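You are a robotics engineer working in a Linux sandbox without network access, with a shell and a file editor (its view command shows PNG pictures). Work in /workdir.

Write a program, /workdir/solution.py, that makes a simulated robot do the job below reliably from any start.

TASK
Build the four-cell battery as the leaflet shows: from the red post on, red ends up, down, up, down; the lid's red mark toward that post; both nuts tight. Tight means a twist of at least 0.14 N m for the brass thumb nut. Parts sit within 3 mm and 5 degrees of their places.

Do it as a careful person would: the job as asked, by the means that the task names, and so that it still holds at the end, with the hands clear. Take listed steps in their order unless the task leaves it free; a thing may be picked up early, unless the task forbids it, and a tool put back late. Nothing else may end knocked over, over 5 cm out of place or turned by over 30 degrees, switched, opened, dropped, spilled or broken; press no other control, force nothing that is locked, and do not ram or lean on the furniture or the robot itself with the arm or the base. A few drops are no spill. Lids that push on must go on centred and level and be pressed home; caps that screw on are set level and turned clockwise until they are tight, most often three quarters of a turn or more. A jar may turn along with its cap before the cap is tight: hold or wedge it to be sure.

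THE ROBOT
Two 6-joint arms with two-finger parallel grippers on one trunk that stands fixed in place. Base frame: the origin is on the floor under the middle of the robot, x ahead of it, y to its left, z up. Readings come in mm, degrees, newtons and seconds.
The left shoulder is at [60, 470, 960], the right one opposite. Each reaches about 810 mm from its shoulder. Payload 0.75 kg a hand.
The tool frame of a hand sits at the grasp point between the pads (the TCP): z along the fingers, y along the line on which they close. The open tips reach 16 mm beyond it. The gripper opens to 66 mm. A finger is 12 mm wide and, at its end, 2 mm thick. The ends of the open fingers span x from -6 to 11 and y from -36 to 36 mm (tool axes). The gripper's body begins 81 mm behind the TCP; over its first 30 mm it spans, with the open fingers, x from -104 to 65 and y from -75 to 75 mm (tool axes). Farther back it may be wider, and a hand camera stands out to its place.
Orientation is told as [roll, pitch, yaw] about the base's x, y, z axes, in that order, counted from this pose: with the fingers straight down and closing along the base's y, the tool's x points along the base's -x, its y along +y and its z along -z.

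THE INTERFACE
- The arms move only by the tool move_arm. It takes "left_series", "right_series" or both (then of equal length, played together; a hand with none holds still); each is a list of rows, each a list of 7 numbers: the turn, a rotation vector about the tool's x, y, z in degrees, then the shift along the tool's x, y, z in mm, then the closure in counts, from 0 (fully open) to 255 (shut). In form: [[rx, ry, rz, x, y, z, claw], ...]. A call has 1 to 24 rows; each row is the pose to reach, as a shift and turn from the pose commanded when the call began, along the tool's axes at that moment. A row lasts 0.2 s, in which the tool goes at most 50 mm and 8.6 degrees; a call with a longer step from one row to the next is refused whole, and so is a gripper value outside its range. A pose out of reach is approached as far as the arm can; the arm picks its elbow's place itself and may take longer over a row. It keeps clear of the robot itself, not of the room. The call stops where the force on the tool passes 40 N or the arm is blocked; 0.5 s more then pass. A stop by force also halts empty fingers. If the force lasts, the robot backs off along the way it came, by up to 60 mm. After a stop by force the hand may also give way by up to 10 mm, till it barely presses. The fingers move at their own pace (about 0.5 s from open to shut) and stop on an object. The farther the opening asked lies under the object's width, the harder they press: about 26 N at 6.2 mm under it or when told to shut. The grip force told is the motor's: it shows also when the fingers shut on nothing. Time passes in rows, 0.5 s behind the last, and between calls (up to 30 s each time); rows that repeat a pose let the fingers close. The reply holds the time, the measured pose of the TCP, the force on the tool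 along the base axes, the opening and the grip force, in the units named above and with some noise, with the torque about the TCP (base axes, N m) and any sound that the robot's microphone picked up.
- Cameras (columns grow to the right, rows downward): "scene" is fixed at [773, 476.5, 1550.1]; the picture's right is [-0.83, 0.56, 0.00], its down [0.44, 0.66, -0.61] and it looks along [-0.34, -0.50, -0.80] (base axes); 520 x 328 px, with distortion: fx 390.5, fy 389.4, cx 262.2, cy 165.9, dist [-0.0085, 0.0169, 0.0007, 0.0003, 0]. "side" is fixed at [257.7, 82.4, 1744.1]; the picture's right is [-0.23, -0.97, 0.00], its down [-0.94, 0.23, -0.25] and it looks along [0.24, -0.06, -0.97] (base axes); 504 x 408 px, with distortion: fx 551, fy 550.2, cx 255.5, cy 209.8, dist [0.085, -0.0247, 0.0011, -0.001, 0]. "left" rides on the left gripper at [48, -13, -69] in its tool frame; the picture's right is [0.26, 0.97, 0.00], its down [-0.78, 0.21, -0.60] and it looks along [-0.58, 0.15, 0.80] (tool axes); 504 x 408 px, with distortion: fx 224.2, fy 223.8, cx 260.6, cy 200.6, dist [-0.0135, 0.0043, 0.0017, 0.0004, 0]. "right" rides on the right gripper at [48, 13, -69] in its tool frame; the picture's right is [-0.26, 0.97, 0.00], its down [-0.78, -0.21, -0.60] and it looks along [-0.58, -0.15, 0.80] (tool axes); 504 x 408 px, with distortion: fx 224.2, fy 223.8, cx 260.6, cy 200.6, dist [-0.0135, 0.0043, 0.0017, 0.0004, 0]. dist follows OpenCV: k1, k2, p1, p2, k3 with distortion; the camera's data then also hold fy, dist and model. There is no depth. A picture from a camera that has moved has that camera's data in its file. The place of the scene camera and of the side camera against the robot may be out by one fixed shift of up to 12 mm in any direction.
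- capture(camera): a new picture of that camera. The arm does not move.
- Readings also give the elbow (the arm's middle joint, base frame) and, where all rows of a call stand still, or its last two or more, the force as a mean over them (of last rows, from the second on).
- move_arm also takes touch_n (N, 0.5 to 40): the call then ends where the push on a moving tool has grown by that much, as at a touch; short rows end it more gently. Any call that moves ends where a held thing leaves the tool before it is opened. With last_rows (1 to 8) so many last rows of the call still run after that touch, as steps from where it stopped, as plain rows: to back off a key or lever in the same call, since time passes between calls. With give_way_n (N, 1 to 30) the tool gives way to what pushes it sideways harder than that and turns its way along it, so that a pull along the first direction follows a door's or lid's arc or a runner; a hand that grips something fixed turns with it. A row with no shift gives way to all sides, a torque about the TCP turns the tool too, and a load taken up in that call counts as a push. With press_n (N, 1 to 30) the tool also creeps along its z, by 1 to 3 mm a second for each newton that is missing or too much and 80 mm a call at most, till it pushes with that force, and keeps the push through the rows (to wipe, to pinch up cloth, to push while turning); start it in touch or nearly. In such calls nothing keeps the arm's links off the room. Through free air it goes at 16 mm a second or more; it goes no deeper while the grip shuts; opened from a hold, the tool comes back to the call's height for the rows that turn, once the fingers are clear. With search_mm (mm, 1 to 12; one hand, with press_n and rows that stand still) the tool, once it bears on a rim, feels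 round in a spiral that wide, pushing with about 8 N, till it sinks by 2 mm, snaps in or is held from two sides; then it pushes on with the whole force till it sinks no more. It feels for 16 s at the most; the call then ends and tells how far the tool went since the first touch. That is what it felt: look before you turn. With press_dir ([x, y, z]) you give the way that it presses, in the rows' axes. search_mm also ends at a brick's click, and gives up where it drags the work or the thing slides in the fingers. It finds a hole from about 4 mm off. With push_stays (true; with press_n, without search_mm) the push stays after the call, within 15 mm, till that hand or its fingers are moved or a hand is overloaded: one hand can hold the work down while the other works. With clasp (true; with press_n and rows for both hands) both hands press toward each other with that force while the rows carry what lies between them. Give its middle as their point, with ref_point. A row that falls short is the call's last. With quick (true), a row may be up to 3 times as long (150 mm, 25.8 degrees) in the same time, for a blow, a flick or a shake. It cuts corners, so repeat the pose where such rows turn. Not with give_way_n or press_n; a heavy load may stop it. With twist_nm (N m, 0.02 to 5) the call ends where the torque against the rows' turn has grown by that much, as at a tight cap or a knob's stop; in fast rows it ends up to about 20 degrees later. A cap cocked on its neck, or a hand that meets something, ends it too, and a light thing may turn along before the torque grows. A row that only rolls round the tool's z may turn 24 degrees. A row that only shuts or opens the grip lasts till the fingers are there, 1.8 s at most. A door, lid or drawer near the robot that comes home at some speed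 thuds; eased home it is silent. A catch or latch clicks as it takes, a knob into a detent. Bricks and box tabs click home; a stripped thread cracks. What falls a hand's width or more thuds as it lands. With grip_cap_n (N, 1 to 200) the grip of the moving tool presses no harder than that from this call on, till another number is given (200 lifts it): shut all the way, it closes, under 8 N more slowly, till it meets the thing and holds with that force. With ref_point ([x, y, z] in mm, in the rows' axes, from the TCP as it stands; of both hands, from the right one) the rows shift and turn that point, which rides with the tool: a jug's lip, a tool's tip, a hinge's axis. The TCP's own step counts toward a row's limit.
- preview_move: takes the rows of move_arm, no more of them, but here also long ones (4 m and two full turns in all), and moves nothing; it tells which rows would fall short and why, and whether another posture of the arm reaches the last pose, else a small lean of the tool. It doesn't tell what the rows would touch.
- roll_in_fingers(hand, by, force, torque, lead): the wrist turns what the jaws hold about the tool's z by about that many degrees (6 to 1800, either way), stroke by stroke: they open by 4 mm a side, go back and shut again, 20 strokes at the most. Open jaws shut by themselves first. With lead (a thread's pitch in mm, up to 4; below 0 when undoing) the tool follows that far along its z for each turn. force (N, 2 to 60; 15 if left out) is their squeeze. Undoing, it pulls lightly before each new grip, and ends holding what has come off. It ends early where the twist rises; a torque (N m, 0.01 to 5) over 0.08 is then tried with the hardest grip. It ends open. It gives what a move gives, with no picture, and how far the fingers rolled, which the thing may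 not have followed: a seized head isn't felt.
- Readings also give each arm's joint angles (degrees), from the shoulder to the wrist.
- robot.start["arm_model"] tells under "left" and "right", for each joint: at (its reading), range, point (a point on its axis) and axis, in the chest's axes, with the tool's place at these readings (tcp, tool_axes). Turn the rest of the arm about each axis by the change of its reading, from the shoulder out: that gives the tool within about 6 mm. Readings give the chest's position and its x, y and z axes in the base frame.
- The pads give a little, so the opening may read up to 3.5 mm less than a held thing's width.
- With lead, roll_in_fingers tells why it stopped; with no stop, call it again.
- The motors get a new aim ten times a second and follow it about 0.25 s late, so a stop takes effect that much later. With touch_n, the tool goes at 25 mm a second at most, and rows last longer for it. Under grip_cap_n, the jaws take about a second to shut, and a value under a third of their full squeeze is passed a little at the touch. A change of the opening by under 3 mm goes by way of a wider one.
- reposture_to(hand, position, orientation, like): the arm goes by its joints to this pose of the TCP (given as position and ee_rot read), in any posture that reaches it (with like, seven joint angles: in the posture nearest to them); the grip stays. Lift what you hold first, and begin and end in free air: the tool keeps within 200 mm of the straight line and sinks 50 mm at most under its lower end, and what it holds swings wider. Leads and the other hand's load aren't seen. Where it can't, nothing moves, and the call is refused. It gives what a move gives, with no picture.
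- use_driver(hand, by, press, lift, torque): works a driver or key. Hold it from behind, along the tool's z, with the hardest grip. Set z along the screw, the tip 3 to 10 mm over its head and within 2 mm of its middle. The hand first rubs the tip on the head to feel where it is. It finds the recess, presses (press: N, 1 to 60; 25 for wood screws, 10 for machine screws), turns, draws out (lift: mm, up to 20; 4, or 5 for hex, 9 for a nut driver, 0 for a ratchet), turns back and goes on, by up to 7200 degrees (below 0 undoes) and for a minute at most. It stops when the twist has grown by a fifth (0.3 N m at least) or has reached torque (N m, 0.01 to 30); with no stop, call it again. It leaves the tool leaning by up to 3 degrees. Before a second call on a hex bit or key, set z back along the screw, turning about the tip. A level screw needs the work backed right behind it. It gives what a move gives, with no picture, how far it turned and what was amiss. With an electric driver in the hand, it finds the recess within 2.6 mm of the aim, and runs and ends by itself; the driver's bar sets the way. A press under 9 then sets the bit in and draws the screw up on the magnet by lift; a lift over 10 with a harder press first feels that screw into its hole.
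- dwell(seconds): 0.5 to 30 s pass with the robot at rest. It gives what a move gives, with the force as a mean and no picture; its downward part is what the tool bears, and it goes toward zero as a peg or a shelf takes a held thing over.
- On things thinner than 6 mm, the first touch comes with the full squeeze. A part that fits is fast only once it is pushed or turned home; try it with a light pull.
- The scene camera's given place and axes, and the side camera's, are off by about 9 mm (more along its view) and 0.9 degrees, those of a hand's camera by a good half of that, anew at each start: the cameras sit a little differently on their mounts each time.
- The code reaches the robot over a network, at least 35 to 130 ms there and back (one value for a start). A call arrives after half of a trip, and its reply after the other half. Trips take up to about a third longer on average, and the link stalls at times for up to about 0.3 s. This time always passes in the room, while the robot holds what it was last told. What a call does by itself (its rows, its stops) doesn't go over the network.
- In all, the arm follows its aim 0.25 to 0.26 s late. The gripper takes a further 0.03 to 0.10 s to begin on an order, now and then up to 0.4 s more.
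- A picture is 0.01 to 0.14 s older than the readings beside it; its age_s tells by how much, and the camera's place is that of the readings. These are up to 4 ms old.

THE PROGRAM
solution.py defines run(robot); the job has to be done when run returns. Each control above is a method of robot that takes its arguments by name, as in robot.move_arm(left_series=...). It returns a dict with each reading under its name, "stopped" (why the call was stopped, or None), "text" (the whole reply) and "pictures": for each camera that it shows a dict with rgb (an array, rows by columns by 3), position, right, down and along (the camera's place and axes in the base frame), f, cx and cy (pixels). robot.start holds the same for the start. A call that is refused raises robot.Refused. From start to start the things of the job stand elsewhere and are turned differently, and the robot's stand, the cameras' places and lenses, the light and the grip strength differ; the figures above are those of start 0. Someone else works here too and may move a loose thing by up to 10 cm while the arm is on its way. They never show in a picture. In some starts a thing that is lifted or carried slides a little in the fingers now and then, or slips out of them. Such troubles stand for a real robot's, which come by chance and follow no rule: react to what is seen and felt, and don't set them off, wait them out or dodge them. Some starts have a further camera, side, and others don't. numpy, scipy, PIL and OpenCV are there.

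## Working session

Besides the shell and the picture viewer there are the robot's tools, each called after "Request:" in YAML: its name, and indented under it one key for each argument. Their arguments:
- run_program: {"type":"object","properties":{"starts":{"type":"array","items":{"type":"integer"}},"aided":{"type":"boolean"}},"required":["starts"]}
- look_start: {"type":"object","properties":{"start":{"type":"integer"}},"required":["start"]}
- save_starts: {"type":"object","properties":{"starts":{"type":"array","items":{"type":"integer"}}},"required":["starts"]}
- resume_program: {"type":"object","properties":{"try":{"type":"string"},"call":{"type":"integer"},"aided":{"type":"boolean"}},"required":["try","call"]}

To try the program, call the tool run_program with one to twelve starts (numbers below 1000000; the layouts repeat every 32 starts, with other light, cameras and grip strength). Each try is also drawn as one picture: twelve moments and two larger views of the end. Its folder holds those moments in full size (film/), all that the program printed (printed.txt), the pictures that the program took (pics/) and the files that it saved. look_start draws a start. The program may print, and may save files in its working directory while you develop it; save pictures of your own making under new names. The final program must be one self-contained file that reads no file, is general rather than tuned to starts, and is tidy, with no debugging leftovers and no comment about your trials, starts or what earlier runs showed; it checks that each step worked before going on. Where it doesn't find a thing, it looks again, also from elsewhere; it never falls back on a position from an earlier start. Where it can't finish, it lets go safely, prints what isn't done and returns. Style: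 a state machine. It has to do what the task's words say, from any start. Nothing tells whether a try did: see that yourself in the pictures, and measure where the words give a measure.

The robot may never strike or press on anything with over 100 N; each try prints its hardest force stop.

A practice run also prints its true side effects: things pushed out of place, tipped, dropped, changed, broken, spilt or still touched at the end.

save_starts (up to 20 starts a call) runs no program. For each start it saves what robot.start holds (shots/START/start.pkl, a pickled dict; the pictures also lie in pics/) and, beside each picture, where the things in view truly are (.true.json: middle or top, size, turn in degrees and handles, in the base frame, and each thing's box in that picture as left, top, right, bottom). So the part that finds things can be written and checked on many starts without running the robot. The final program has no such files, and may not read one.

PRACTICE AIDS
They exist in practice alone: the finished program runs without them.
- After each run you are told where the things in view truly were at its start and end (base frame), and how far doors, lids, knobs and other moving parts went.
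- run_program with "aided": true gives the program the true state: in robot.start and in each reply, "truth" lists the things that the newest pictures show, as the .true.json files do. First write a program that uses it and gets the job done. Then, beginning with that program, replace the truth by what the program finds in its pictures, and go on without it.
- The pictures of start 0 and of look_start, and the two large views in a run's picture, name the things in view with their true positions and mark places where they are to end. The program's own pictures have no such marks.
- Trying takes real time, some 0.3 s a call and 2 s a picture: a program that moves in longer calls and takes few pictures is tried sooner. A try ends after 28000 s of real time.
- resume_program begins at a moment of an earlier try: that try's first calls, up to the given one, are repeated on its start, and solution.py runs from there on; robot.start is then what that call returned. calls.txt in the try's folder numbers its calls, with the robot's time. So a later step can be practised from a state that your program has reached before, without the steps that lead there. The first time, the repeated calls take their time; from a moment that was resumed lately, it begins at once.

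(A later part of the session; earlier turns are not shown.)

```bash
cd /workdir; cat src/d_parts.py src/e_arm.py
```

```text
# ----------------------------------------------------------------------------
# The things of the job. The bench frame lies on the board under the middle of
# the holder, with y toward the red post.
# ----------------------------------------------------------------------------
POCKETS = (36.75, 12.25, -12.25, -36.75)
POSTS = (61.0, -61.0)
TABLE_TOP, HOLDER_TOP, PIN_TOP = -9.0, 16.8, 95.5
CELL_SEAT, SPACER_SEAT, LID_SEAT, NUT_SEAT = 40.0, 64.0, 68.2, 92.2
CELL_HOLES = [(0, y, 11.0, -50) for y in POCKETS]
POST_HOLES = [(0, y, 2.65, -50) for y in POSTS]
THREAD = [(0, 0, 2.5, -50)]

TABLE = Body([box("table", (-130, 500), (-700, 700), (-45, TABLE_TOP), edges=False)])
FRAME = Body(mirrored(lambda s: box("blue", (s * 16.6, s * 22.4), (-78.4, 78.4), (0, 7.3)),
                      lambda s: box("blue", (-16.6, 16.6), (s * 72.6, s * 78.4), (0, 7.3))))
BOARD = Body([box("cream", (-85, 65), (-290, 290), (TABLE_TOP, 0))] + FRAME.solids)
HOLDER = Body(
    [box("black", (-16, 16), (-72, 72), (0, HOLDER_TOP), bores=[(0, y, 11.0, 5) for y in POCKETS]),
     rod("red", 5.7, (HOLDER_TOP, 59), y=POSTS[0]), rod("black", 5.7, (HOLDER_TOP, 59), y=POSTS[1])]
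    + mirrored(lambda s: rod("steel", 2.3, (59, 88.8), y=s * POSTS[0]),
               lambda s: rod("steel", 1.55, (88.8, PIN_TOP), y=s * POSTS[0])))
CHOCKS = Body([box("blue", (x + a * 8.65, x + a * 12.15), (y + b * 21.2, y + b * 26.8), (0, 3.5))
               for x, y, a, b in itertools.product((-45, 15), (135, 240), (1, -1), (1, -1))])
LEAFLET = Body([Solid("paper", quad(72, 270, -186, 335, TABLE_TOP), quad(218, 230, -186, 335, 258), edges=False)])
TRANSMITTER = Body([box("black", (-70, 200), (325, 560), (TABLE_TOP, 80), edges=False)])
SCENERY = [TABLE, BOARD, CHOCKS, LEAFLET, TRANSMITTER]

PINCH = np.array([3.6, 0.0, 11.0])
MOUNTS = dict(left=pose([48, -13, -69], rot([-31.16, -23.98, 72.44])),
              right=pose([48, 13, -69], rot([-25.66, -33.37, 100.8])))


@functools.lru_cache(maxsize=None)
def hand_body(side, opening, hollow=5.3):
    """The gripper with its camera and wrist, in the tool frame. The fingers look hollowed toward their roots."""
    def section(sign, x0, x1, y0, y1, z):
        return quad(x0, x1, sign * (opening / 2 + y0), sign * (opening / 2 + y1), z)

    tip, knuckle = (-1.3, 8.5, 0.1, 1.7, 16), (-20.5, 19.2, hollow, 25.7, -38)
    heel, root = (-26, 36, hollow, 32, -58), (-26, 30, hollow, 32, -81)
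    camera = MOUNTS[side][1, 3]
    motor = [(-108, -25, -85), (-30, -25, -72), (-30, 25, -72), (-108, 25, -85)]
    return Body(mirrored(lambda s: Solid("finger", section(s, *knuckle), section(s, *tip)),
                         lambda s: Solid("finger", section(s, *heel), section(s, *knuckle), edges=False),
                         lambda s: Solid("finger", section(s, *root), section(s, *heel), edges=False))
                + [Solid("finger", quad(-108, -30, -25, 25, -150), motor, edges=False)]
                + [box("finger", *spans, edges=False) for spans in (
                    ((-30, 35), (-75, 75), (-111, -77)), ((38, 65), (camera - 13, camera + 13), (-92, -62)),
                    ((-36, 36), (-45, 45), (-235, -111)))])


@functools.lru_cache(maxsize=None)
def hand_cluster(side, opening):
    return Cluster([hand_body(side, opening, 0.1)])


class Kind:
    """A sort of part: its body, the ways to hold it, the turns that leave it the same and the tilts it lies at."""

    def __init__(self, name, solids, width, grips, turns, tilts):
        self.name, self.body, self.width, self.turns = name, Body(solids), width, pose(R=turns)
        self.round, self.tilts, self.looks = len(turns) > 4, tilts, [self.body]
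        self.cluster = Cluster([self.body])
        self.grips, self.flaws = [], []
        for (point, lean, depth, flaw), side in itertools.product(grips, (90, -90)):
            tool = about(0, -lean) @ about(2, side) @ DOWN
            self.grips.append(pose(point, tool) @ pose(-PINCH + depth * Z))
            self.flaws.append(flaw)
        self.grips, self.flaws = np.array(self.grips), np.array(self.flaws)

    def length(self, T):
        """The direction of the part's length at this pose."""
        return T[:3, 2 if self.round else 1]


ALL_ROUND = about(2, np.arange(0, 360, 7.5))
BAR_LEANS, BAR_PLACES = range(-60, 61, 5), range(-50, 51, 10)
CELL = Kind("cell", [rod("teal", 10.2, (-35, 18)), rod("red", 10.2, (18, 35))], 21.0,
            [((0, 0, z), lean, depth, 0.6 - 0.15 * depth + 0.3 * (abs(z) > 24))
             for z in (-26, -20, -10, 0, 10, 20, 26) for lean in range(20, 161, 5) for depth in (0, 4)],
            ALL_ROUND, [90, 0, 180])
CELL.flaws += [1.5 * (abs(unit(apply(grip, (48, 0, -69)))[2]) > 0.93) for grip in CELL.grips]
SPACER = Kind("spacer", [box("white", (-16, 16), (-72, 72), (-4, 4), bores=CELL_HOLES + POST_HOLES)], 32.0,
              [((0, y, z), lean, 0, abs(y) / 25 + 0.15 * z)
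               for y in BAR_PLACES for lean in BAR_LEANS for z in (2, 3, 4)],
              about(2, [0, 180]), [0])
LID = Kind("lid", [box("grey", (-16, 16), (-72, 72), (6, 15), bores=POST_HOLES),
                   box("red", (-15.5, 15.5), (21.7, 47.2), (15, 15.2)),
                   box("black", (-7.7, 7.7), (-13, 13), (15, 19.7)),
                   box("orange", (-3.8, 3.8), (-8, 8), (19.7, 29.4))]
           + mirrored(lambda s: box("grey", (-16, 16), (s * 52.5, s * 72), (0, 6))), 32.0,
           [((0, y, z), lean, 0, abs(y) / 25 + 0.2 * (z - 8))
            for y in BAR_PLACES for lean in BAR_LEANS for z in (8, 10.5)],
           about(2, [0]), [0])
NUT = Kind("nut", [rod("brass", 10.8, (-5, 5), bores=THREAD), rod("brass", 5.0, (-9, -5), bores=THREAD)], 22.0,
           [((0, 0, z), lean, 0, 0.1 * abs(z)) for z in (-2.5, 0, 2.5) for lean in range(0, 181, 5)],
           ALL_ROUND, [0, 90, 180])
NUT.looks.append(Body(NUT.body.solids + [rod("gleam", 10.4, (-5.05, 5.05), bores=THREAD, edges=False)]))


class Seat:
    """Where a part belongs on the holder, and the heights above that at which it can catch on its way down."""

    def __init__(self, name, kind, T, catches, rest=0.0):
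        self.name, self.kind, self.T, self.catches, self.rest = name, kind, T, catches, rest


SEATS = ([Seat(f"cell {k + 1}", CELL, pose((0, y, CELL_SEAT), about(0, 180 * (k % 2))), (11.8,))
          for k, y in enumerate(POCKETS)]
         + [Seat("spacer", SPACER, pose((0, 0, SPACER_SEAT)), (35.5, 28.8, 15.0)),
            Seat("lid", LID, pose((0, 0, LID_SEAT)), (27.3, 20.6))]
         + [Seat(f"nut on the {colour} post", NUT, pose((0, y, NUT_SEAT)), (12.3,), 4.7)
            for colour, y in zip(("red", "black"), POSTS)])


# ----------------------------------------------------------------------------
# The arms. Their readings are off by joint offsets, and their cameras by a
# shift on the mount; both are learnt from the pictures, with the bench's place.
# ----------------------------------------------------------------------------
SIDES = ("left", "right")
SHOULDERS = dict(left=np.array([60.0, 470.0, 960.0]), right=np.array([60.0, -470.0, 960.0]))
UPPER_ARM, FOREARM, WRIST = np.array([59.55, 0.0, 300.0]), 300.0, 199.7
JOINT_LOW = np.array([-150.0, -80.0, 22.0, -165.0, 12.0, -168.0])
JOINT_HIGH = np.array([150.0, 68.3, 165.0, 165.0, 120.0, 168.0])
JOINT_EASE = np.array([20.0, 20.0, 20.0, 40.0, 15.0, 30.0])
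JOINT_SPARE = np.array([10.0, 1.3, 4.0, 5.0, 5.0, 4.0])
JOINT_STIFFNESS = np.array([50.0, 250.0, 220.0, 10.0, 37.0, 10.0])
JOINT_LAG = np.array([[-0.17, -0.2, -0.35, -0.35, -0.45, -0.2], [0.17, 0.25, 0.5, 0.1, 0.0, 0.25]])
SHOULDER_LAG_AT_STRETCH = -1.6
JOINT_LAG_DOUBT = np.array([0.04, 0.2, 0.25, 0.15, 0.2, 0.15])
FULL_OPENING = 66.0
WORK_AREA = (520.0, 0.0, 760.0)
STAND_EDGE, STAND_MARGIN = np.array([[172.0], [834.0]]), 28.0
HAND_BALLS = np.array([(0, 0, -200, 35), (0, 32, -69, 41), (0, -32, -69, 41), (-85, 0, -112, 29), (42, 0, -96, 24),
                       (0, 30, -9, 21), (0, -30, -9, 21)], float)


class Trouble(Exception):
    """A step did not work out."""


def forward(side, q):
    """The tool's pose in the base frame for joint angles, or for a stack of them."""
    q = np.moveaxis(np.asarray(q, float), -1, 0)
    upper = about(2, q[0]) @ about(1, q[1])
    fore = upper @ about(1, q[2])
    R = fore @ about(2, q[3]) @ about(1, q[4]) @ about(2, q[5])
    return pose(SHOULDERS[side] + upper @ UPPER_ARM + FOREARM * fore[..., 2] + WRIST * R[..., 2], R)


def inverse(side, T):
    """The joint angles for a pose, or a stack of them; the arm stretches toward what is too far."""
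    R = T[..., :3, :3]
    x, y, z = np.moveaxis(T[..., :3, 3] - WRIST * R[..., 2] - SHOULDERS[side], -1, 0)
    upper, crank = norm(UPPER_ARM), np.arctan2(UPPER_ARM[0], UPPER_ARM[2])
    bend = np.arccos(np.clip((x * x + y * y + z * z - upper ** 2 - FOREARM ** 2) / (2 * upper * FOREARM), -1, 1))
    rise = np.arctan2(np.hypot(x, y), z) - np.arctan2(FOREARM * np.sin(bend), upper + FOREARM * np.cos(bend))
    q = np.degrees([np.arctan2(y, x), rise - crank, bend + crank])
    M = about(1, -q[1] - q[2]) @ about(2, -q[0]) @ R
    wrist = [np.arctan2(M[..., 1, 2], M[..., 0, 2]), np.arccos(np.clip(M[..., 2, 2], -1, 1)),
             np.arctan2(M[..., 2, 1], -M[..., 2, 0])]
    return np.moveaxis(np.concatenate([q, np.degrees(wrist)]), 0, -1)


def stand_room(q):
    """How much nearer the hand may come to the plate that bears the arms."""
    T = forward(SIDES[0], q)[..., [0, 2], :]
    beyond = np.maximum(T[..., :3] @ HAND_BALLS[:, :3].T + T[..., 3:] - STAND_EDGE, 0)
    return (norm(beyond, axis=-2) - HAND_BALLS[:, 3]).min(-1) - STAND_MARGIN


def strain(q):
    """How awkward postures are: it grows toward the joints' limits, a straight elbow and the robot's stand."""
    room = np.minimum(q - JOINT_LOW, JOINT_HIGH - q) / JOINT_EASE
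    cost = (np.maximum(1 - room, 0) ** 2).sum(-1) + 0.3 * (np.abs(q[..., [3, 5]]) / 180).sum(-1)
    cost += 1.8 * np.maximum(1 - (q[..., 2] - JOINT_LOW[2]) / 42, 0) ** 2
    within, stand = (room >= 0).all(-1), np.full(cost.shape, -1.0)
    stand[within] = stand_room(q[within])
    return np.where(stand > 0, cost + 2 * np.maximum(1 - stand / 32, 0) ** 2, np.inf)


class Calibration:
    """A Kalman filter of the bench's pose and of each arm's offsets, camera mount and play."""

    BENCH = slice(0, 4)
    OFFSETS = dict(left=slice(4, 10), right=slice(22, 28))
    MOUNT = dict(left=slice(10, 16), right=slice(28, 34))
    PLAY = dict(left=slice(16, 22), right=slice(34, 40))

    def __init__(self):
        arm = (0.8, 1.0, 1.2, 2.5, 2.5, 2.5, 3.0, 3.0, 3.0, 0.35, 0.35, 0.35, 0.7, 0.7, 0.7, 0.25, 0.25, 0.25)
        self.prior = spread(20, 20, 10, 2, *arm, *arm)
        for side, mount in self.MOUNT.items():
            along = np.r_[6.5 * MOUNTS[side][:3, 2], 0, 0, 0]
            self.prior[mount, mount] += np.outer(along, along)
        self.state, self.covariance = np.r_[WORK_AREA, np.zeros(37)], self.prior.copy()

    def bench(self, state=None):
        x, y, z, yaw = (self.state if state is None else state)[self.BENCH]
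        return pose((x, y, z), about(2, yaw))

    def tool(self, side, q, state=None):
        """The tool's true pose in the bench frame at these readings."""
        state = self.state if state is None else state
        play = state[self.PLAY[side]]
        return (inv(self.bench(state)) @ forward(side, q + state[self.OFFSETS[side]])
                @ pose(play[:3], rot(play[3:])))

    def mount(self, side, state=None):
        error = (self.state if state is None else state)[self.MOUNT[side]]
        return motion(error, MOUNTS[side][:3, 3]) @ MOUNTS[side]

    def joints(self, side, T):
        """The readings at which the tool truly has this pose in the bench frame."""
        play = self.state[self.PLAY[side]]
        T = self.bench() @ T @ inv(pose(play[:3], rot(play[3:])))
        return inverse(side, T) - self.state[self.OFFSETS[side]]

    def camera(self, side, q, state=None):
        return self.tool(side, q, state) @ self.mount(side, state)

    def forget_play(self, side, scale):
        play = self.PLAY[side]
        self.state[play] = self.covariance[play] = self.covariance[:, play] = 0
        self.covariance[play, play] = scale ** 2 * self.prior[play, play]

    def observe(self, view, camera, targets, others, pivot, least, fewest, guess):
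        """Learn from a picture of targets in whose frame the camera has the pose camera(state), or about the guess."""
        view.T = camera(self.state)
        at = pose(pivot)
        H = np.array([difference(at, view.T @ inv(camera(self.state + step)) @ at)
                      for step in np.eye(len(self.state)) * 0.01]).T / 0.01
        expected = H @ self.covariance @ H.T + np.eye(6) * 1e-4
        fit = view.fit(targets, others, pivot, expected, None if guess is None else view.T @ inv(guess))
        if fit.share > least and fit.count > fewest:
            gain = self.covariance @ H.T @ inv(expected)
            self.state = self.state + gain @ difference(at, fit.move @ at)
            self.covariance = self.covariance - gain @ (expected - fit.covariance) @ gain.T
            view.T = camera(self.state)
        view.covariance = H @ self.covariance @ H.T
        return fit


class Arm:
    """One arm, moved in the bench frame.

    A joint trails its command by one lag when it turns down and by another when it turns up.
    The commands lead by these lags, which a Kalman filter follows through the free moves.
    """

    def __init__(self, robot, side, calibration, readings):
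        self.robot, self.side, self.calibration, self.readings = robot, side, calibration, readings
        self.trim, self.trim_covariance = np.zeros((2, 6)), spread(*JOINT_LAG_DOUBT, *JOINT_LAG_DOUBT)
        self.aim, self.claw = self.q, 0

    @property
    def q(self):
        turned = Rotation.from_euler("xyz", self.readings[self.side + "_ee_rot"], degrees=True).as_matrix()
        return inverse(self.side, pose(self.readings[self.side + "_position"], turned @ DOWN))

    @property
    def opening(self):
        return self.readings[self.side + "_opening"]

    @property
    def shut(self):
        return self.claw == 255

    @property
    def T(self):
        return self.tool(self.q)

    @property
    def outward(self):
        """The level direction from the shoulder to the hand."""
        return unit((self.T[:3, 3] - apply(inv(self.calibration.bench()), SHOULDERS[self.side])) * (1, 1, 0))

    def tool(self, q):
        return self.calibration.tool(self.side, q)

    def joints(self, T):
        return self.calibration.joints(self.side, T)

    def hand(self):
        return hand_body(self.side, round(2 * self.opening) / 2)

    def lags(self, q):
        stretch = norm((forward(self.side, q) @ (0, 0, -WRIST, 1))[:2] - SHOULDERS[self.side][:2]) / 590
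        down, up = JOINT_LAG + self.trim
        down[1] += SHOULDER_LAG_AT_STRETCH * stretch ** 1.5
        overlap = np.maximum(down + 0.1 - up, 0) / 2
        return down - overlap, up + overlap

    def levers(self, point):
        """How each joint, for a degree, shifts and turns a point that rides with the tool."""
        q, T = self.q, self.T
        return np.array([difference(pose(point), self.tool(q + step) @ inv(T) @ pose(point))
                         for step in np.eye(6) * 0.01]).T / 0.01

    def learn_lags(self, miss, share, travelled):
        drift = np.kron([[1.0, 0.8], [0.8, 1.0]], spread(*JOINT_LAG_DOUBT))
        self.trim_covariance += drift * min(0.01 + travelled / 40, 1.0)
        driven = (share == 0) | (share == 1)
        H = np.hstack([np.diag(share == 0), np.diag(share == 1)]).astype(float)[driven]
        spreading = inv(self.levers(self.T[:3, 3]))[driven]
        scatter = spreading @ spread(0.45, 0.45, 0.45, 0.12, 0.12, 0.12) @ spreading.T + 0.04 ** 2 * H @ H.T
        gain = self.trim_covariance @ H.T @ inv(H @ self.trim_covariance @ H.T + scatter)
        self.trim = np.clip(self.trim + (gain @ np.clip(miss, -1.2, 1.2)[driven]).reshape(2, 6), -1.5, 1.5)
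        self.trim_covariance -= gain @ H @ self.trim_covariance

    def send(self, aims, **options):
        """Command these joint angles, one row each. Open fingers that brush past a thing are no reason to stop."""
        rows, last, start = [], self.aim, self.q
        for aim in np.clip(aims, JOINT_LOW - JOINT_SPARE, JOINT_HIGH + JOINT_SPARE):
            step = difference(forward(self.side, last), forward(self.side, aim))
            count = int(max(norm(step[:3]) / 46, norm(step[3:]) / 7.8)) + 1
            rows += [last + (aim - last) * (k + 1) / count for k in range(count)]
            last = aim
        for first in range(0, len(rows), 24):
            batch = np.array(rows[first:first + 24])
            steps = inv(forward(self.side, self.aim)) @ forward(self.side, batch)
            series = [[*map(float, rotvec(T[:3, :3])), *map(float, T[:3, 3]), self.claw] for T in steps]
            reply = self.robot.move_arm(**{self.side + "_series": series}, **options)
            self.readings.update(reply)
            self.aim = batch[-1]
            hindrance = reply["stopped"] or next((name for name in reply if "out of reach" in name), None)
            if hindrance:
                self.take_up(start)
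                if self.shut or "left the tool" not in hindrance:
                    raise Trouble(f"the {self.side} arm was stopped: {hindrance}")
                self.send(rows[first + norm(batch - self.aim, axis=1).argmin():], **options)
                return

    def take_up(self, start):
        """After a stop the command holds the arm where it is, with the lags of having drawn back a little."""
        self.trim -= self.trim.mean(0)
        self.trim_covariance += np.kron(np.ones((2, 2)), spread(*JOINT_LAG_DOUBT * 1.5))
        down, up = self.lags(self.q)
        share = np.where(np.arange(6) == 1, 0.35, np.clip(0.5 + start - self.q, 0, 1))
        self.aim = self.q + down + share * (up - down)

    def give(self, point, force):
        """How far each joint's command must lead to push with this force at a point by the tool."""
        return np.degrees(np.degrees(force @ self.levers(point)[:3] / 1000) / JOINT_STIFFNESS)

    def follow(self, path, free=True, push=0.0, sinking=False, **options):
        """Run through joint angles, one a row.

        After a free move the shoulder is eased, lest it creep; in a sinking move it is never driven to lift.
        """
        start, q, opening = self.q, self.q, self.opening
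        down, up = self.lags(q)
        share, aims = np.clip((self.aim - q - push - down) / (up - down), 0, 1), []
        for before, q in zip([start, *path], path):
            down, up = self.lags(q)
            share = np.clip(share + (q - before) / 0.04, 0, 1)
            share[1] = 1.0 if sinking else share[1]
            aims.append(q + down + share * (up - down) + push)
        eased = np.where(np.arange(6) == 1, q + (down + up) / 2, aims[-1])
        self.send(aims + ([aims[-1]] * 2 + [eased] if free else [aims[-1]]), **options)
        if self.shut and abs(self.opening - opening) > 2.5:
            raise Trouble(f"what the {self.side} hand held has slipped")
        if free:
            self.learn_lags(q - self.q, share, np.abs(q - start).max())

    def line(self, T, pace):
        """Joint angles along the straight way to a pose, in steps of about pace."""
        start = self.T
        step = difference(start, T)
        count = int(max(norm(step[:3]), 3 * norm(step[3:])) / pace) + 1
        path = self.joints(np.array([blend(start, T, (k + 1) / count) for k in range(count)]))
        if (np.clip(path, JOINT_LOW - JOINT_SPARE, JOINT_HIGH + JOINT_SPARE) != path).any():
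            raise Trouble(f"the {self.side} arm does not reach")
        return path

    def glide(self, T, pace=5.0, within=np.inf):
        """Go straight to a pose through free air, and correct until it is that close."""
        trim = self.trim.copy()
        for _ in range(5):
            self.follow(self.line(T, pace))
            miss = difference(self.T, T)
            if norm(miss * (1, 1, 0.5, 0.7, 0.7, 0.7)) < within:
                return
        if norm(miss * (1, 1, 0.5, 1, 1, 1)) > 4:
            self.trim = trim
            raise Trouble(f"the {self.side} arm is held up")

    def open_to(self, opening, **options):
        claw = int(round(255 * (1 - np.clip(opening / FULL_OPENING, 0, 1))))
        if claw != self.claw or options:
            self.claw = claw
            self.send([self.aim] * 2, **options)
```

```bash
cd /workdir; cat src/f_plan.py src/f_spot.py
```

```text
# ----------------------------------------------------------------------------
# Planning: how to hold a part, where two hands meet, and the ways between.
# ----------------------------------------------------------------------------
BACK_OFF = 45.0
TAKE_GAP, LEAVE_GAP = 12.0, 7.0
WAY_MARGIN = 16.0
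CHANCE = np.random.default_rng(0)


def backed(tool, distance=BACK_OFF):
    return tool @ pose(-distance * Z)


def raised(T, height):
    return pose(height * Z) @ T


def alike(a, b, within=21):
    """Whether two tool poses pinch much the same spot from much the same side."""
    return norm(apply(a, PINCH) - apply(b, PINCH)) + 40 * norm(a[:3, :3] - b[:3, :3]) < within


def crowding(gap, least):
    """The cost of passing this close to something."""
    return 3.0 * np.exp(-(gap - least) / 1.5) if gap > least else np.inf


class Site:
    """A pose of a part at which a hand is to take or leave it, with what stands about and the tool poses to shun."""

    def __init__(self, kind, T, obstacles, gap, rise, least, shunned=()):
        self.kind, self.T, self.rise, self.least, self.shunned = kind, T, rise, least, shunned
        self.opening = kind.width + gap
        self.obstacles, self.itself = Cluster(obstacles), Cluster([kind.body.at(T)])

    def strains(self, arm, grips):
        """For each grip and each like turn of the part: the tool's pose and the arm's strain."""
        tools = self.T @ self.kind.turns @ grips[:, None]
        stations = (tools, raised(tools, self.rise), backed(tools))
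        return tools, np.max([strain(arm.joints(T)) for T in stations], axis=0)

    def cost(self, arm, tool):
        hand = hand_cluster(arm.side, self.opening)
        cost = crowding(hand.clearance(tool, self.obstacles, 8), self.least)
        if cost < np.inf and hand.clearance(tool, self.itself, 2) > 1:
            others = (backed(tool, 15), backed(tool, 30), backed(tool), raised(tool, self.rise / 2))
            gap = min([hand.clearance(T, self.obstacles, 8) for T in others]
                      + [hand_cluster(arm.side, self.kind.width).clearance(tool, self.obstacles, 8)])
            return max(cost, crowding(gap, self.least)) + 2.5 * sum(alike(tool, T, 30) for T in self.shunned)
        return np.inf

    def best(self, arm, grip, bound=np.inf):
        """The cost and the tool's pose of the best way to be here with this grip."""
        tools, strains = (a[0] for a in self.strains(arm, grip[None]))
        best = (np.inf, None)
        for k in np.argsort(strains):
            if strains[k] >= min(best[0], bound):
                break
            cost = strains[k] + self.cost(arm, tools[k])
            if cost < best[0]:
                best = (cost, tools[k])
        return best


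def ranked(arm, sites, count):
    """The best unlike grips that suit all the sites, as (cost, grip, the tool's pose at the first site)."""
    kind = sites[0].kind
    bounds = kind.flaws + sum(site.strains(arm, kind.grips)[1].min(1) for site in sites)
    found = []
    for k in np.argsort(bounds):
        grip, limit = kind.grips[k], found[-1][0] if len(found) == count else 20.0
        if bounds[k] >= limit:
            break
        limit = min([limit] + [option[0] - 0.1 for option in found if alike(option[1], grip)])
        cost, tools = kind.flaws[k], []
        for site in sites:
            if max(cost, bounds[k]) < limit:
                extra, tool = site.best(arm, grip, limit - cost)
                cost, tools = cost + extra, tools + [tool]
        if len(tools) == len(sites) and cost < limit:
            found = [option for option in found if not alike(option[1], grip)] + [(cost, grip, tools[0])]
            found = sorted(found, key=lambda option: option[0])[:count]
    return found


ATTITUDES = Rotation.random(1500, random_state=1).as_matrix()


def meeting(kind, giver, given, taker, taken, obstacles):
    """Where the giver best holds out a part for the taker: (cost, the giver's pose, the taker's grip)."""
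    holding = hand_cluster(giver.side, kind.width + LEAVE_GAP)
    taking = hand_cluster(taker.side, kind.width + TAKE_GAP)
    spots = np.array([(x, y, z) for x in (-50, -90) for y in (-130, 0, 130) for z in (80, 120, 170)], float)
    risks = (spots[:, 2] - 80) / 60 + (-50 - spots[:, 0]) / 30
    parts = pose(spots[:, None], np.broadcast_to(ATTITUDES, (len(spots), *ATTITUDES.shape)))
    costs = risks[:, None] + np.maximum(*(strain(giver.joints(T)) for T in (parts @ given, backed(parts @ given))))
    parts, costs = parts[costs < 5], costs[costs < 5]
    best = (np.inf, None, None)
    for grip in kind.turns[::4 if kind.round else 1] @ taken:
        ways = [inv(backed(given, a)) @ backed(grip, b) for a, b in ((0, 0), (0, 20), (20, 0))]
        apart = crowding(min(taking.clearance(T, holding, 14) for T in ways) / 2, 2.5)
        if apart == np.inf:
            continue
        totals = apart + costs + np.maximum(*(strain(taker.joints(T)) for T in (parts @ grip, backed(parts @ grip))))
        for k in np.argsort(totals)[:60]:
            if totals[k] >= best[0]:
                break
            tests = [(holding, parts[k] @ given), (taking, parts[k] @ grip), (kind.cluster, parts[k]),
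                     (holding, backed(parts[k] @ given)), (taking, backed(parts[k] @ grip))]
            if all(cluster.clearance(T, obstacles, WAY_MARGIN) >= WAY_MARGIN for cluster, T in tests):
                best = (totals[k], parts[k] @ given, grip)
    return best


def resting_spots(kind, obstacles):
    """Poses in which a part would lie flat and free, on the board or on the table before it."""
    things, spots = Cluster([body for body in obstacles if body not in (TABLE, BOARD)] + [FRAME]), []
    for x, y, tilt in itertools.product((-107, -62, -25, 20), range(-245, 246, 35), kind.tilts):
        low, high = (-125, -89) if x < -85 else (-82, 62)
        for yaw in range(0, 360, 360 if kind.round and tilt != 90 else 30):
            T = settled(kind, about(2, yaw) @ about(0, tilt), np.array([x, y, 0.0]), np.array([x, y, 500.0]))
            points = apply(T, kind.body.points)
            if low < points[:, 0].min() and points[:, 0].max() < high and np.abs(points[:, 1]).max() < 288:
                spots += [T] if kind.cluster.clearance(T, things, 18) >= 18 else []
    return spots


class Course:
    """The ways to bring a part to a site: in one hand, passed to the other and perhaps back, or laid down between."""

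    PASSING = 3.0

    def __init__(self, arms, leave, obstacles):
        self.arms, self.leave, self.kind = arms, leave, leave.kind
        self.bodies, self.obstacles = obstacles, Cluster(obstacles)
        self.finals = {arm: ranked(arm, [leave], 6) for arm in arms}

    def onward(self, arm, grip, passes, bound=np.inf):
        """The cost from this grip on, and the next passing as (the giver's pose, the taker's grip)."""
        taker = self.arms[arm is self.arms[0]]
        best = (self.leave.best(arm, grip, bound)[0], None)
        options = [option[:2] for option in self.finals[taker]] if passes else []
        if passes > 1:
            between = np.argsort(self.kind.flaws + CHANCE.uniform(0, 3, len(self.kind.flaws)))
            options += [(None, self.kind.grips[k]) for k in between[:24]]
        for rest, taken in options:
            if rest is None and best[0] < np.inf:
                break
            if self.PASSING + (rest or 0) + 1 < min(best[0], bound):
                cost, held_out, taken = meeting(self.kind, arm, grip, taker, taken, self.obstacles)
                if cost < np.inf:
                    cost += self.PASSING + (self.onward(taker, taken, 1)[0] if rest is None else rest)
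                    best = min(best, (cost, (held_out, taken)), key=lambda option: option[0])
        return best

    def resting(self, arm, grip):
        """Where best to lay the part down from this grip, to take it anew: (cost, the tool's pose)."""
        kind, best = self.kind, (np.inf, None)
        spots = resting_spots(kind, self.bodies)
        strains = np.array([strain(arm.joints(T @ kind.turns[::4 if kind.round else 1] @ grip)).min() for T in spots])
        risks, tried = np.array([1.5 * (T[0, 3] < -85) + 4.0 * (T[2, 3] > 20) for T in spots]), 0
        for k in np.argsort(strains + risks + CHANCE.uniform(0, 2, len(spots)))[:np.isfinite(strains).sum()]:
            site = Site(kind, spots[k], self.bodies, TAKE_GAP, 25, 0.3)
            cost, tool = site.best(arm, grip, 6.0)
            if tool is not None:
                tried += 1
                onward = [option[0] for taker in self.arms for option in ranked(taker, [site, self.leave], 1)]
                cost += risks[k] + min(onward, default=20.0)
                best = min(best, (cost, tool), key=lambda option: option[0])
            if best[0] < 3 + tried / 3 or tried > 30:
                break
        return best

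    def takings(self, take):
        return sorted(((option, arm) for arm in self.arms for option in ranked(arm, [take], 10)),
                      key=lambda pair: pair[0][0])

    def start(self, take):
        """The arm that best takes the part up and its tool's pose there, or None."""
        best = (np.inf, None)
        for arm in self.arms:
            for cost, _, tool in ranked(arm, [take, self.leave], 1) if self.finals[arm] else []:
                best = min(best, (cost, (arm, tool)), key=lambda option: option[0])
        least = min([option[0] for options in self.finals.values() for option in options], default=np.inf)
        if least + self.PASSING + 1 < best[0]:
            options = self.takings(take)
            for passes in (1, 2):
                for (cost, grip, tool), arm in options:
                    if cost + least + passes * self.PASSING + 2 < best[0] and (passes == 1 or best[1] is None):
                        cost += self.onward(arm, grip, passes, best[0] - cost)[0]
                        best = min(best, (cost, (arm, tool)), key=lambda option: option[0])
        return best[1] or self.start_to_rest(take)

    def start_to_rest(self, take):
        """The same for a part that is to be laid down elsewhere first."""
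        best = (np.inf, None)
        for (cost, grip, tool), arm in self.takings(take)[:6]:
            if best[0] > 20:
                best = min(best, (cost + self.resting(arm, grip)[0], (arm, tool)), key=lambda option: option[0])
        return best[1]


def span(arm, a, b):
    """About how far the hand's outer points travel between two postures."""
    step = difference(forward(arm.side, a), forward(arm.side, b))
    return norm(step[:3]) + 2.0 * norm(step[3:]) + 0.5 * np.abs(b - a).max()


class Router:
    """Ways on which a hand with its load keeps clear of the obstacles, and above whatever lies about."""

    SHIFTS = [(0, 0, 0), (0, 0, 18), (-18, 0, 8), (18, 0, 8), (0, 18, 8), (0, -18, 8), (0, 0, 40), (-25, 0, 30),
              (0, 0, 75), (-35, 0, 75), (-20, 0, 120), (-70, 0, 180)]
    LOWEST = 34.0

    def __init__(self, arm, load, obstacles):
        self.arm, self.load, self.obstacles = arm, Cluster(load), Cluster(obstacles)

    def gap(self, q):
        return self.load.clearance(self.arm.tool(q), self.obstacles, WAY_MARGIN + min(stand_room(q), 0))

    def free(self, q):
        return apply(self.arm.tool(q), self.load.points)[:, 2].min() > self.LOWEST and self.gap(q) > WAY_MARGIN - 1.5

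    def moved(self, q, shift):
        return np.clip(self.arm.joints(pose(shift) @ self.arm.tool(q)), JOINT_LOW, JOINT_HIGH) if any(shift) else q

    def between(self, a, b, step):
        return (a + (b - a) * share for share in np.linspace(0, 1, int(span(self.arm, a, b) / step) + 2)[1:])

    def exits(self, q):
        """Free postures, the nearest first, to which the way from q gets no tighter than it is there."""
        room, back = min(self.gap(q), 12.0) - 1.0, -self.arm.tool(q)[:3, 2]
        for shift in sorted(self.SHIFTS + [25 * back, 60 * back], key=norm):
            out = self.moved(q, shift)
            if self.free(out) and all(self.gap(step) > room for step in self.between(q, out, 10)):
                yield out

    def way(self, start, goal):
        """The postures at the corners of a way, or None if there is none."""
        outs, ins = list(self.exits(start)), list(self.exits(goal))
        ways = [[start, a, b, goal] for a in outs for b in ins]
        ways += [[start, a, self.moved((a + b) / 2, shift), b, goal]
                 for a in outs[::4] for b in ins[::4] for shift in self.SHIFTS[-4:] + [(-160, 0, 100)]]
        for way in sorted(ways, key=lambda way: sum(span(self.arm, a, b) for a, b in zip(way, way[1:]))):
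            if all(self.free(q) for a, b in zip(way[1:], way[2:-1]) for q in self.between(a, b, 14)):
                return way
        return None


def paced(arm, way, pace):
    """Rows along a way: they gather speed, and slow down toward each corner."""
    rows = []
    for a, b in zip(way, way[1:]):
        if a is not b:
            count = int(span(arm, a, b) / pace) + 3
            share = np.arange(1, count + 1) / count
            rows += list(a + (b - a) * (0.5 * share + 0.25 * (1 - np.cos(np.pi * share)))[:, None])
    return rows


def vantages(arm, target, distance, elevation, azimuth):
    """Costs and tool poses from which the hand's camera has the target in the clear, the best first."""
    grid = np.meshgrid(np.arange(0, 360, 15), np.arange(15, 86, 10), np.arange(0, 360, 20), (1.0, 1.25, 1.6))
    around, up, roll, stretch = (a.ravel() for a in grid)
    looking = about(2, around) @ about(1, -90 - up) @ about(2, roll)
    eyes = target - looking[..., 2] * (distance * stretch)[:, None]
    tools = pose(eyes, looking @ about(0, -24)) @ inv(arm.calibration.mount(arm.side))
    q = arm.joints(tools)
    costs = strain(q) + ((up - elevation) / 20) ** 2 + 3 * (stretch - 1) + np.abs(q - arm.q).max(1) / 200
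    costs += (wrap(around - azimuth) / 45) ** 2
    order = np.argsort(costs)[:np.isfinite(costs).sum()]
    return zip(costs[order], tools[order])


# ----------------------------------------------------------------------------
# Finding: a picture is redrawn as from above and searched for a thing's top
# view; each sighting is then fitted, and judged against the picture itself.
# ----------------------------------------------------------------------------
GRAIN = 2.0


def lattice(x, y, z):
    xs, ys = np.meshgrid(np.arange(x[0], x[1] + 0.1, GRAIN), np.arange(y[0], y[1] + 0.1, GRAIN), indexing="ij")
    return np.dstack([xs, ys, np.full_like(xs, z)])


class Pattern:
    """The tints that a thing shows from high above on a plain ground, in each of its looks and attitudes."""

    def __init__(self, looks, attitudes, level):
        self.attitudes, self.level, self.templates = [], level, []
        self.paints = tint([0.85 * solid.colour for solid in looks[0].solids])
        eye = np.array([0.0, 0.0, 3000.0])
        for look, R in itertools.product(looks, attitudes):
            reach = GRAIN * np.ceil((np.abs(look.points @ R.T).max(0) + 7) / GRAIN)
            points = lattice((-reach[0], reach[0]), (-reach[1], reach[1]), 0.0)
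            colour = trace([look.at(pose(R=R)), TABLE.at(pose(-50 * Z))], eye, unit(points - eye).reshape(-1, 3))[1]
            self.templates.append(cv2.GaussianBlur(tint(colour).reshape(points.shape), (0, 0), 0.8))
            self.attitudes.append(R)

    def sightings(self, view, area, hiders, count, props=()):
        """The poses in the area, the likeliest first, at which the picture seems to have the thing.

        Where the picture should show a prop, only what is more like the thing than like the prop counts.
        """
        points = lattice(*area, self.level)
        uv, rays = view.project(points), unit(points - view.eye).reshape(-1, 3)
        tints, scores, found = sample(view.tints, uv), [], []
        depth = trace(hiders, view.eye, rays)[0].reshape(points.shape[:2])
        _, colour, owner = (a.reshape(*depth.shape, -1) for a in trace(props, view.eye, rays))
        foreign = norm(tints[..., None, :] - self.paints, axis=-1).min(-1) < norm(tints - tint(colour), axis=-1)
        shown = view.within(uv) & (depth > norm(points - view.eye, axis=-1)) & (foreign | (owner[..., 0] < 0))
        if not shown.any():
            return []
        tints[~shown] = np.median(tints[shown], axis=0)
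        for template in self.templates:
            across, along = (size // 2 for size in template.shape[:2])
            padded = cv2.copyMakeBorder(tints, across, across, along, along, cv2.BORDER_REPLICATE)
            scores.append(cv2.matchTemplate(padded, template, cv2.TM_CCOEFF_NORMED))
        best, score = np.argmax(scores, axis=0), np.max(scores, axis=0) * shown
        for _ in range(count):
            peak = np.unravel_index(score.argmax(), score.shape)
            if score[peak] > 0.3:
                found.append(pose(points[peak], self.attitudes[best[peak]]))
            score[norm(points - points[peak], axis=-1) < 16] = 0
        return found


BENCH_PATTERN = Pattern([Body(FRAME.solids + HOLDER.solids)], about(2, np.arange(-20, 21, 5)), 10.0)
PATTERNS = {CELL: Pattern(CELL.looks, about(2, np.arange(0, 360, 10)) @ about(0, 90), 10.0),
            LID: Pattern(LID.looks, about(2, np.arange(0, 360, 5)), 12.0),
            SPACER: Pattern(SPACER.looks, about(2, np.arange(0, 180, 5)), 5.0),
            NUT: Pattern(NUT.looks, [np.eye(3), *about(2, np.arange(0, 360, 30)) @ about(0, 90)], 4.0)}
LEAST_MERIT = {CELL: 1.27, LID: 1.15, SPACER: 1.15, NUT: 0.9}
LEAST_MERIT_PROPPED = 0.95
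PARTS_AREA = ((-150, 190), (-420, 340))


def settled(kind, R, place, eye):
    """The pose in this attitude, on the ray through a place, at which the part lies on the board or the table."""
    ray, lowest = (place - eye) / (place - eye)[2], (kind.body.points @ R[2]).min()
    on_board, on_table = (pose(place + ray * (ground - lowest - place[2]), R) for ground in (0.0, TABLE_TOP))
    return on_board if (BOARD.planes[0] @ (*on_board[:2, 3], -1, 1)).max() < 0 else on_table


def levelled(kind, T, eye):
    """The part's pose laid flat on the ground, if that is about how it lies."""
    axis, points = T[:3, 2], kind.body.points
    level = np.sign(axis[2]) * Z if abs(axis[2]) > 0.7 else axis * (1, 1, 0)
    flat = settled(kind, swing(axis, level) @ T[:3, :3], T[:3, 3], eye)
    return flat if np.abs(apply(flat, points) - apply(T, points))[:, 2].max() < 2.5 else T


def overlap(a, b):
    """Whether two bodies cover much the same ground."""
    outlines = [cv2.convexHull(apply(body.T, body.points)[:, :2].astype(np.float32)) for body in (a, b)]
    return cv2.intersectConvexConvex(*outlines)[0] > 0.15 * min(map(cv2.contourArea, outlines))


def likeness(view, body, others):
    """How the picture correlates with what the body adds to the scene, or None if it shows too little of it."""
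    uv, scale = view.project(apply(body.T, body.points)), view.focal[0] / norm(body.place - view.eye)
    within = view.within(uv).mean()
    if within < 0.6:
        return None
    step = max(1, round(scale))
    low, high = np.maximum(uv.min(0) - 4 * scale - 1, 0), np.minimum(uv.max(0) + 4 * scale + 1, view.size - 1)
    grid = np.dstack(np.meshgrid(*(np.arange(int(a), b, step) for a, b in zip(low, high))))
    (depth, colour, _), (behind, ground, owner) = (
        [a.reshape(*grid.shape[:2], -1) for a in view.trace(bodies, grid.reshape(-1, 2))]
        for bodies in ([body], view.hands + others))
    shown = depth < behind + 3
    if within * shown.sum() <= 0.6 * np.isfinite(depth).sum():
        return None
    width = 2 * round(3 * scale / step) + 1
    near = cv2.dilate(shown.astype(np.uint8), np.ones((width, width))) > 0
    near &= (shown | ~np.isin(owner, range(len(view.hands))))[..., 0]
    bare, drawn = (cv2.GaussianBlur(tint(a), (0, 0), 0.8 / step)[near] for a in (ground, np.where(shown, colour, ground)))
    bare, drawn, seen = ((a - a.mean(0)).ravel() for a in (bare, drawn, sample(view.tints, grid[near])))
    drawn, seen = (a - bare * (a @ bare) / (bare @ bare + 0.002 * len(bare)) for a in (drawn, seen))
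    return float(unit(drawn) @ unit(seen) * np.clip((drawn @ seen) / (drawn @ drawn + 1e-9) / 0.55, 0, 1))


def fitted(kind, T, view, others, covariance):
    """The best fit of a part to a picture in any of its looks, and that look."""
    fits = [(view.fit([look.at(T)], others, T[:3, 3], covariance), look) for look in kind.looks]
    return max(fits, key=lambda pair: pair[0].share)


def appraise(kind, T, views, others, covariance, closely=False):
    """Fit a part's pose to pictures: how well those that show it bear it out (None if none does), and the pose."""
    merits = []
    for view in views:
        fit, look = fitted(kind, T, view, others + view.hands, covariance)
        if fit.share > 0.25:
            T, covariance = fit.move @ T, fit.covariance + spread(2.5, 2.5, 2, 0.5, 0.5, 0.5)
        like = likeness(view, look.at(T), others)
        if like is not None:
            merits.append(like + 0.7 * fit.share - (0.4 * wrong_end(view, T) if closely and kind is NUT else 0.0))
    return (np.mean(merits) if merits else None), T


def wrong_end(view, T):
    """How plainly, from 0 to 1, a close picture belies the end that a nut turns to it.

    Both ends have a dark hole; round it the top is smooth, and the other end has the collar.
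    """
    facing = unit(view.eye - T[:3, 3]) @ T[:3, 2]
    if abs(facing) < 0.5:
        return 0.0
    light = np.log(cv2.GaussianBlur(view.rgb, (0, 0), 0.6).mean(-1) + 14)
    shifts = np.array([(x, y, 0) for x, y in itertools.product(np.arange(-1.5, 1.6, 0.5), repeat=2)])

    def seen(points, z):
        return sample(light, view.project(apply(T, points + shifts[:, None] + z * Z)))[..., 0]

    hole, collar, *face = (ring(0, 0, 0, radius)[0] for radius in (1.2, 3.8, *np.linspace(3.9, 7.5, 5)))
    face = np.vstack(face)
    slopes, metal = np.c_[face[:, :2], np.ones(len(face))], seen(face, 5 * np.sign(facing))
    uneven = (metal - metal @ slopes @ np.linalg.pinv(slopes)).std(1) + 1e-3
    darkness = np.maximum(metal.mean(1) - seen(hole, 5 * np.sign(facing)).mean(1), 1e-3)
    roughness = np.log((uneven / darkness).min() / 0.075)
    if facing > 0:
        return np.clip(roughness, 0, 1)
    return np.clip(max(-roughness, 1.5 - (seen(collar, -9).mean(1) - seen(hole, -9).mean(1)).max() / 0.15), 0, 1)


def nut_guesses(place, eye, others):
    """Poses in which a nut may lie here, each with the doubt about its tilt and a handicap."""
    props = Cluster([body for body in others if body not in (TABLE, BOARD)] + [FRAME])
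    at_edge = abs((BOARD.planes[0, 2:] @ (*place, 1)).max()) < 18
    tilts = [(0, 1, 1, 0.0), (180, 1, 1, 0.0), (90, 18, 7, 0.0)]
    if at_edge or NUT.cluster.clearance(pose(place), props, 5) < 5:
        tilts += [(20, 8, 8, 0.05), (47, 12, 8, 0.05), (155, 8, 9, 0.1)]
    return [(settled(NUT, about(2, azimuth) @ about(1, tilt), place, eye), doubt, handicap)
            for tilt, count, doubt, handicap in tilts for azimuth in np.arange(count) * 360 / count]


def propped_guesses(kind, T, eye, others):
    """Poses that look much like this one from the eye, with the part tipped and resting on the other bodies."""
    place, length = T[:3, 3], kind.length(T)
    ray, props, guesses = unit(place - eye), Cluster(others), []
    if kind is NUT:
        guesses = [guess[0] for guess in nut_guesses(place, eye, others)]
    for tip, roll in itertools.product(range(-60, 61, 15) if kind is not NUT else (), (0, 25, -25)):
        tipped = rot(tip * unit(np.cross(ray, length))) @ length
        level = tipped * (1, 1, 0)
        if not (roll and kind.round):
            R = rot(roll * tipped) @ swing(level, tipped) @ swing(length, level) @ T[:3, :3]
            guesses.append(settled(kind, R, place, eye))
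    for guess in guesses:
        while kind.cluster.clearance(guess, props, 0) < -1.5:
            guess[:3, 3] -= 2.5 * ray
    return guesses


def lying_doubt(place, eye, tilt):
    """The covariance of a lying part's pose, as first seen from the eye."""
    ray = np.r_[(place - eye) / (place - eye)[2], 0, 0, 0]
    return spread(2.5, 2.5, 0.5, tilt, tilt, max(tilt, 4)) + 2.5 ** 2 * np.outer(ray, ray)
```

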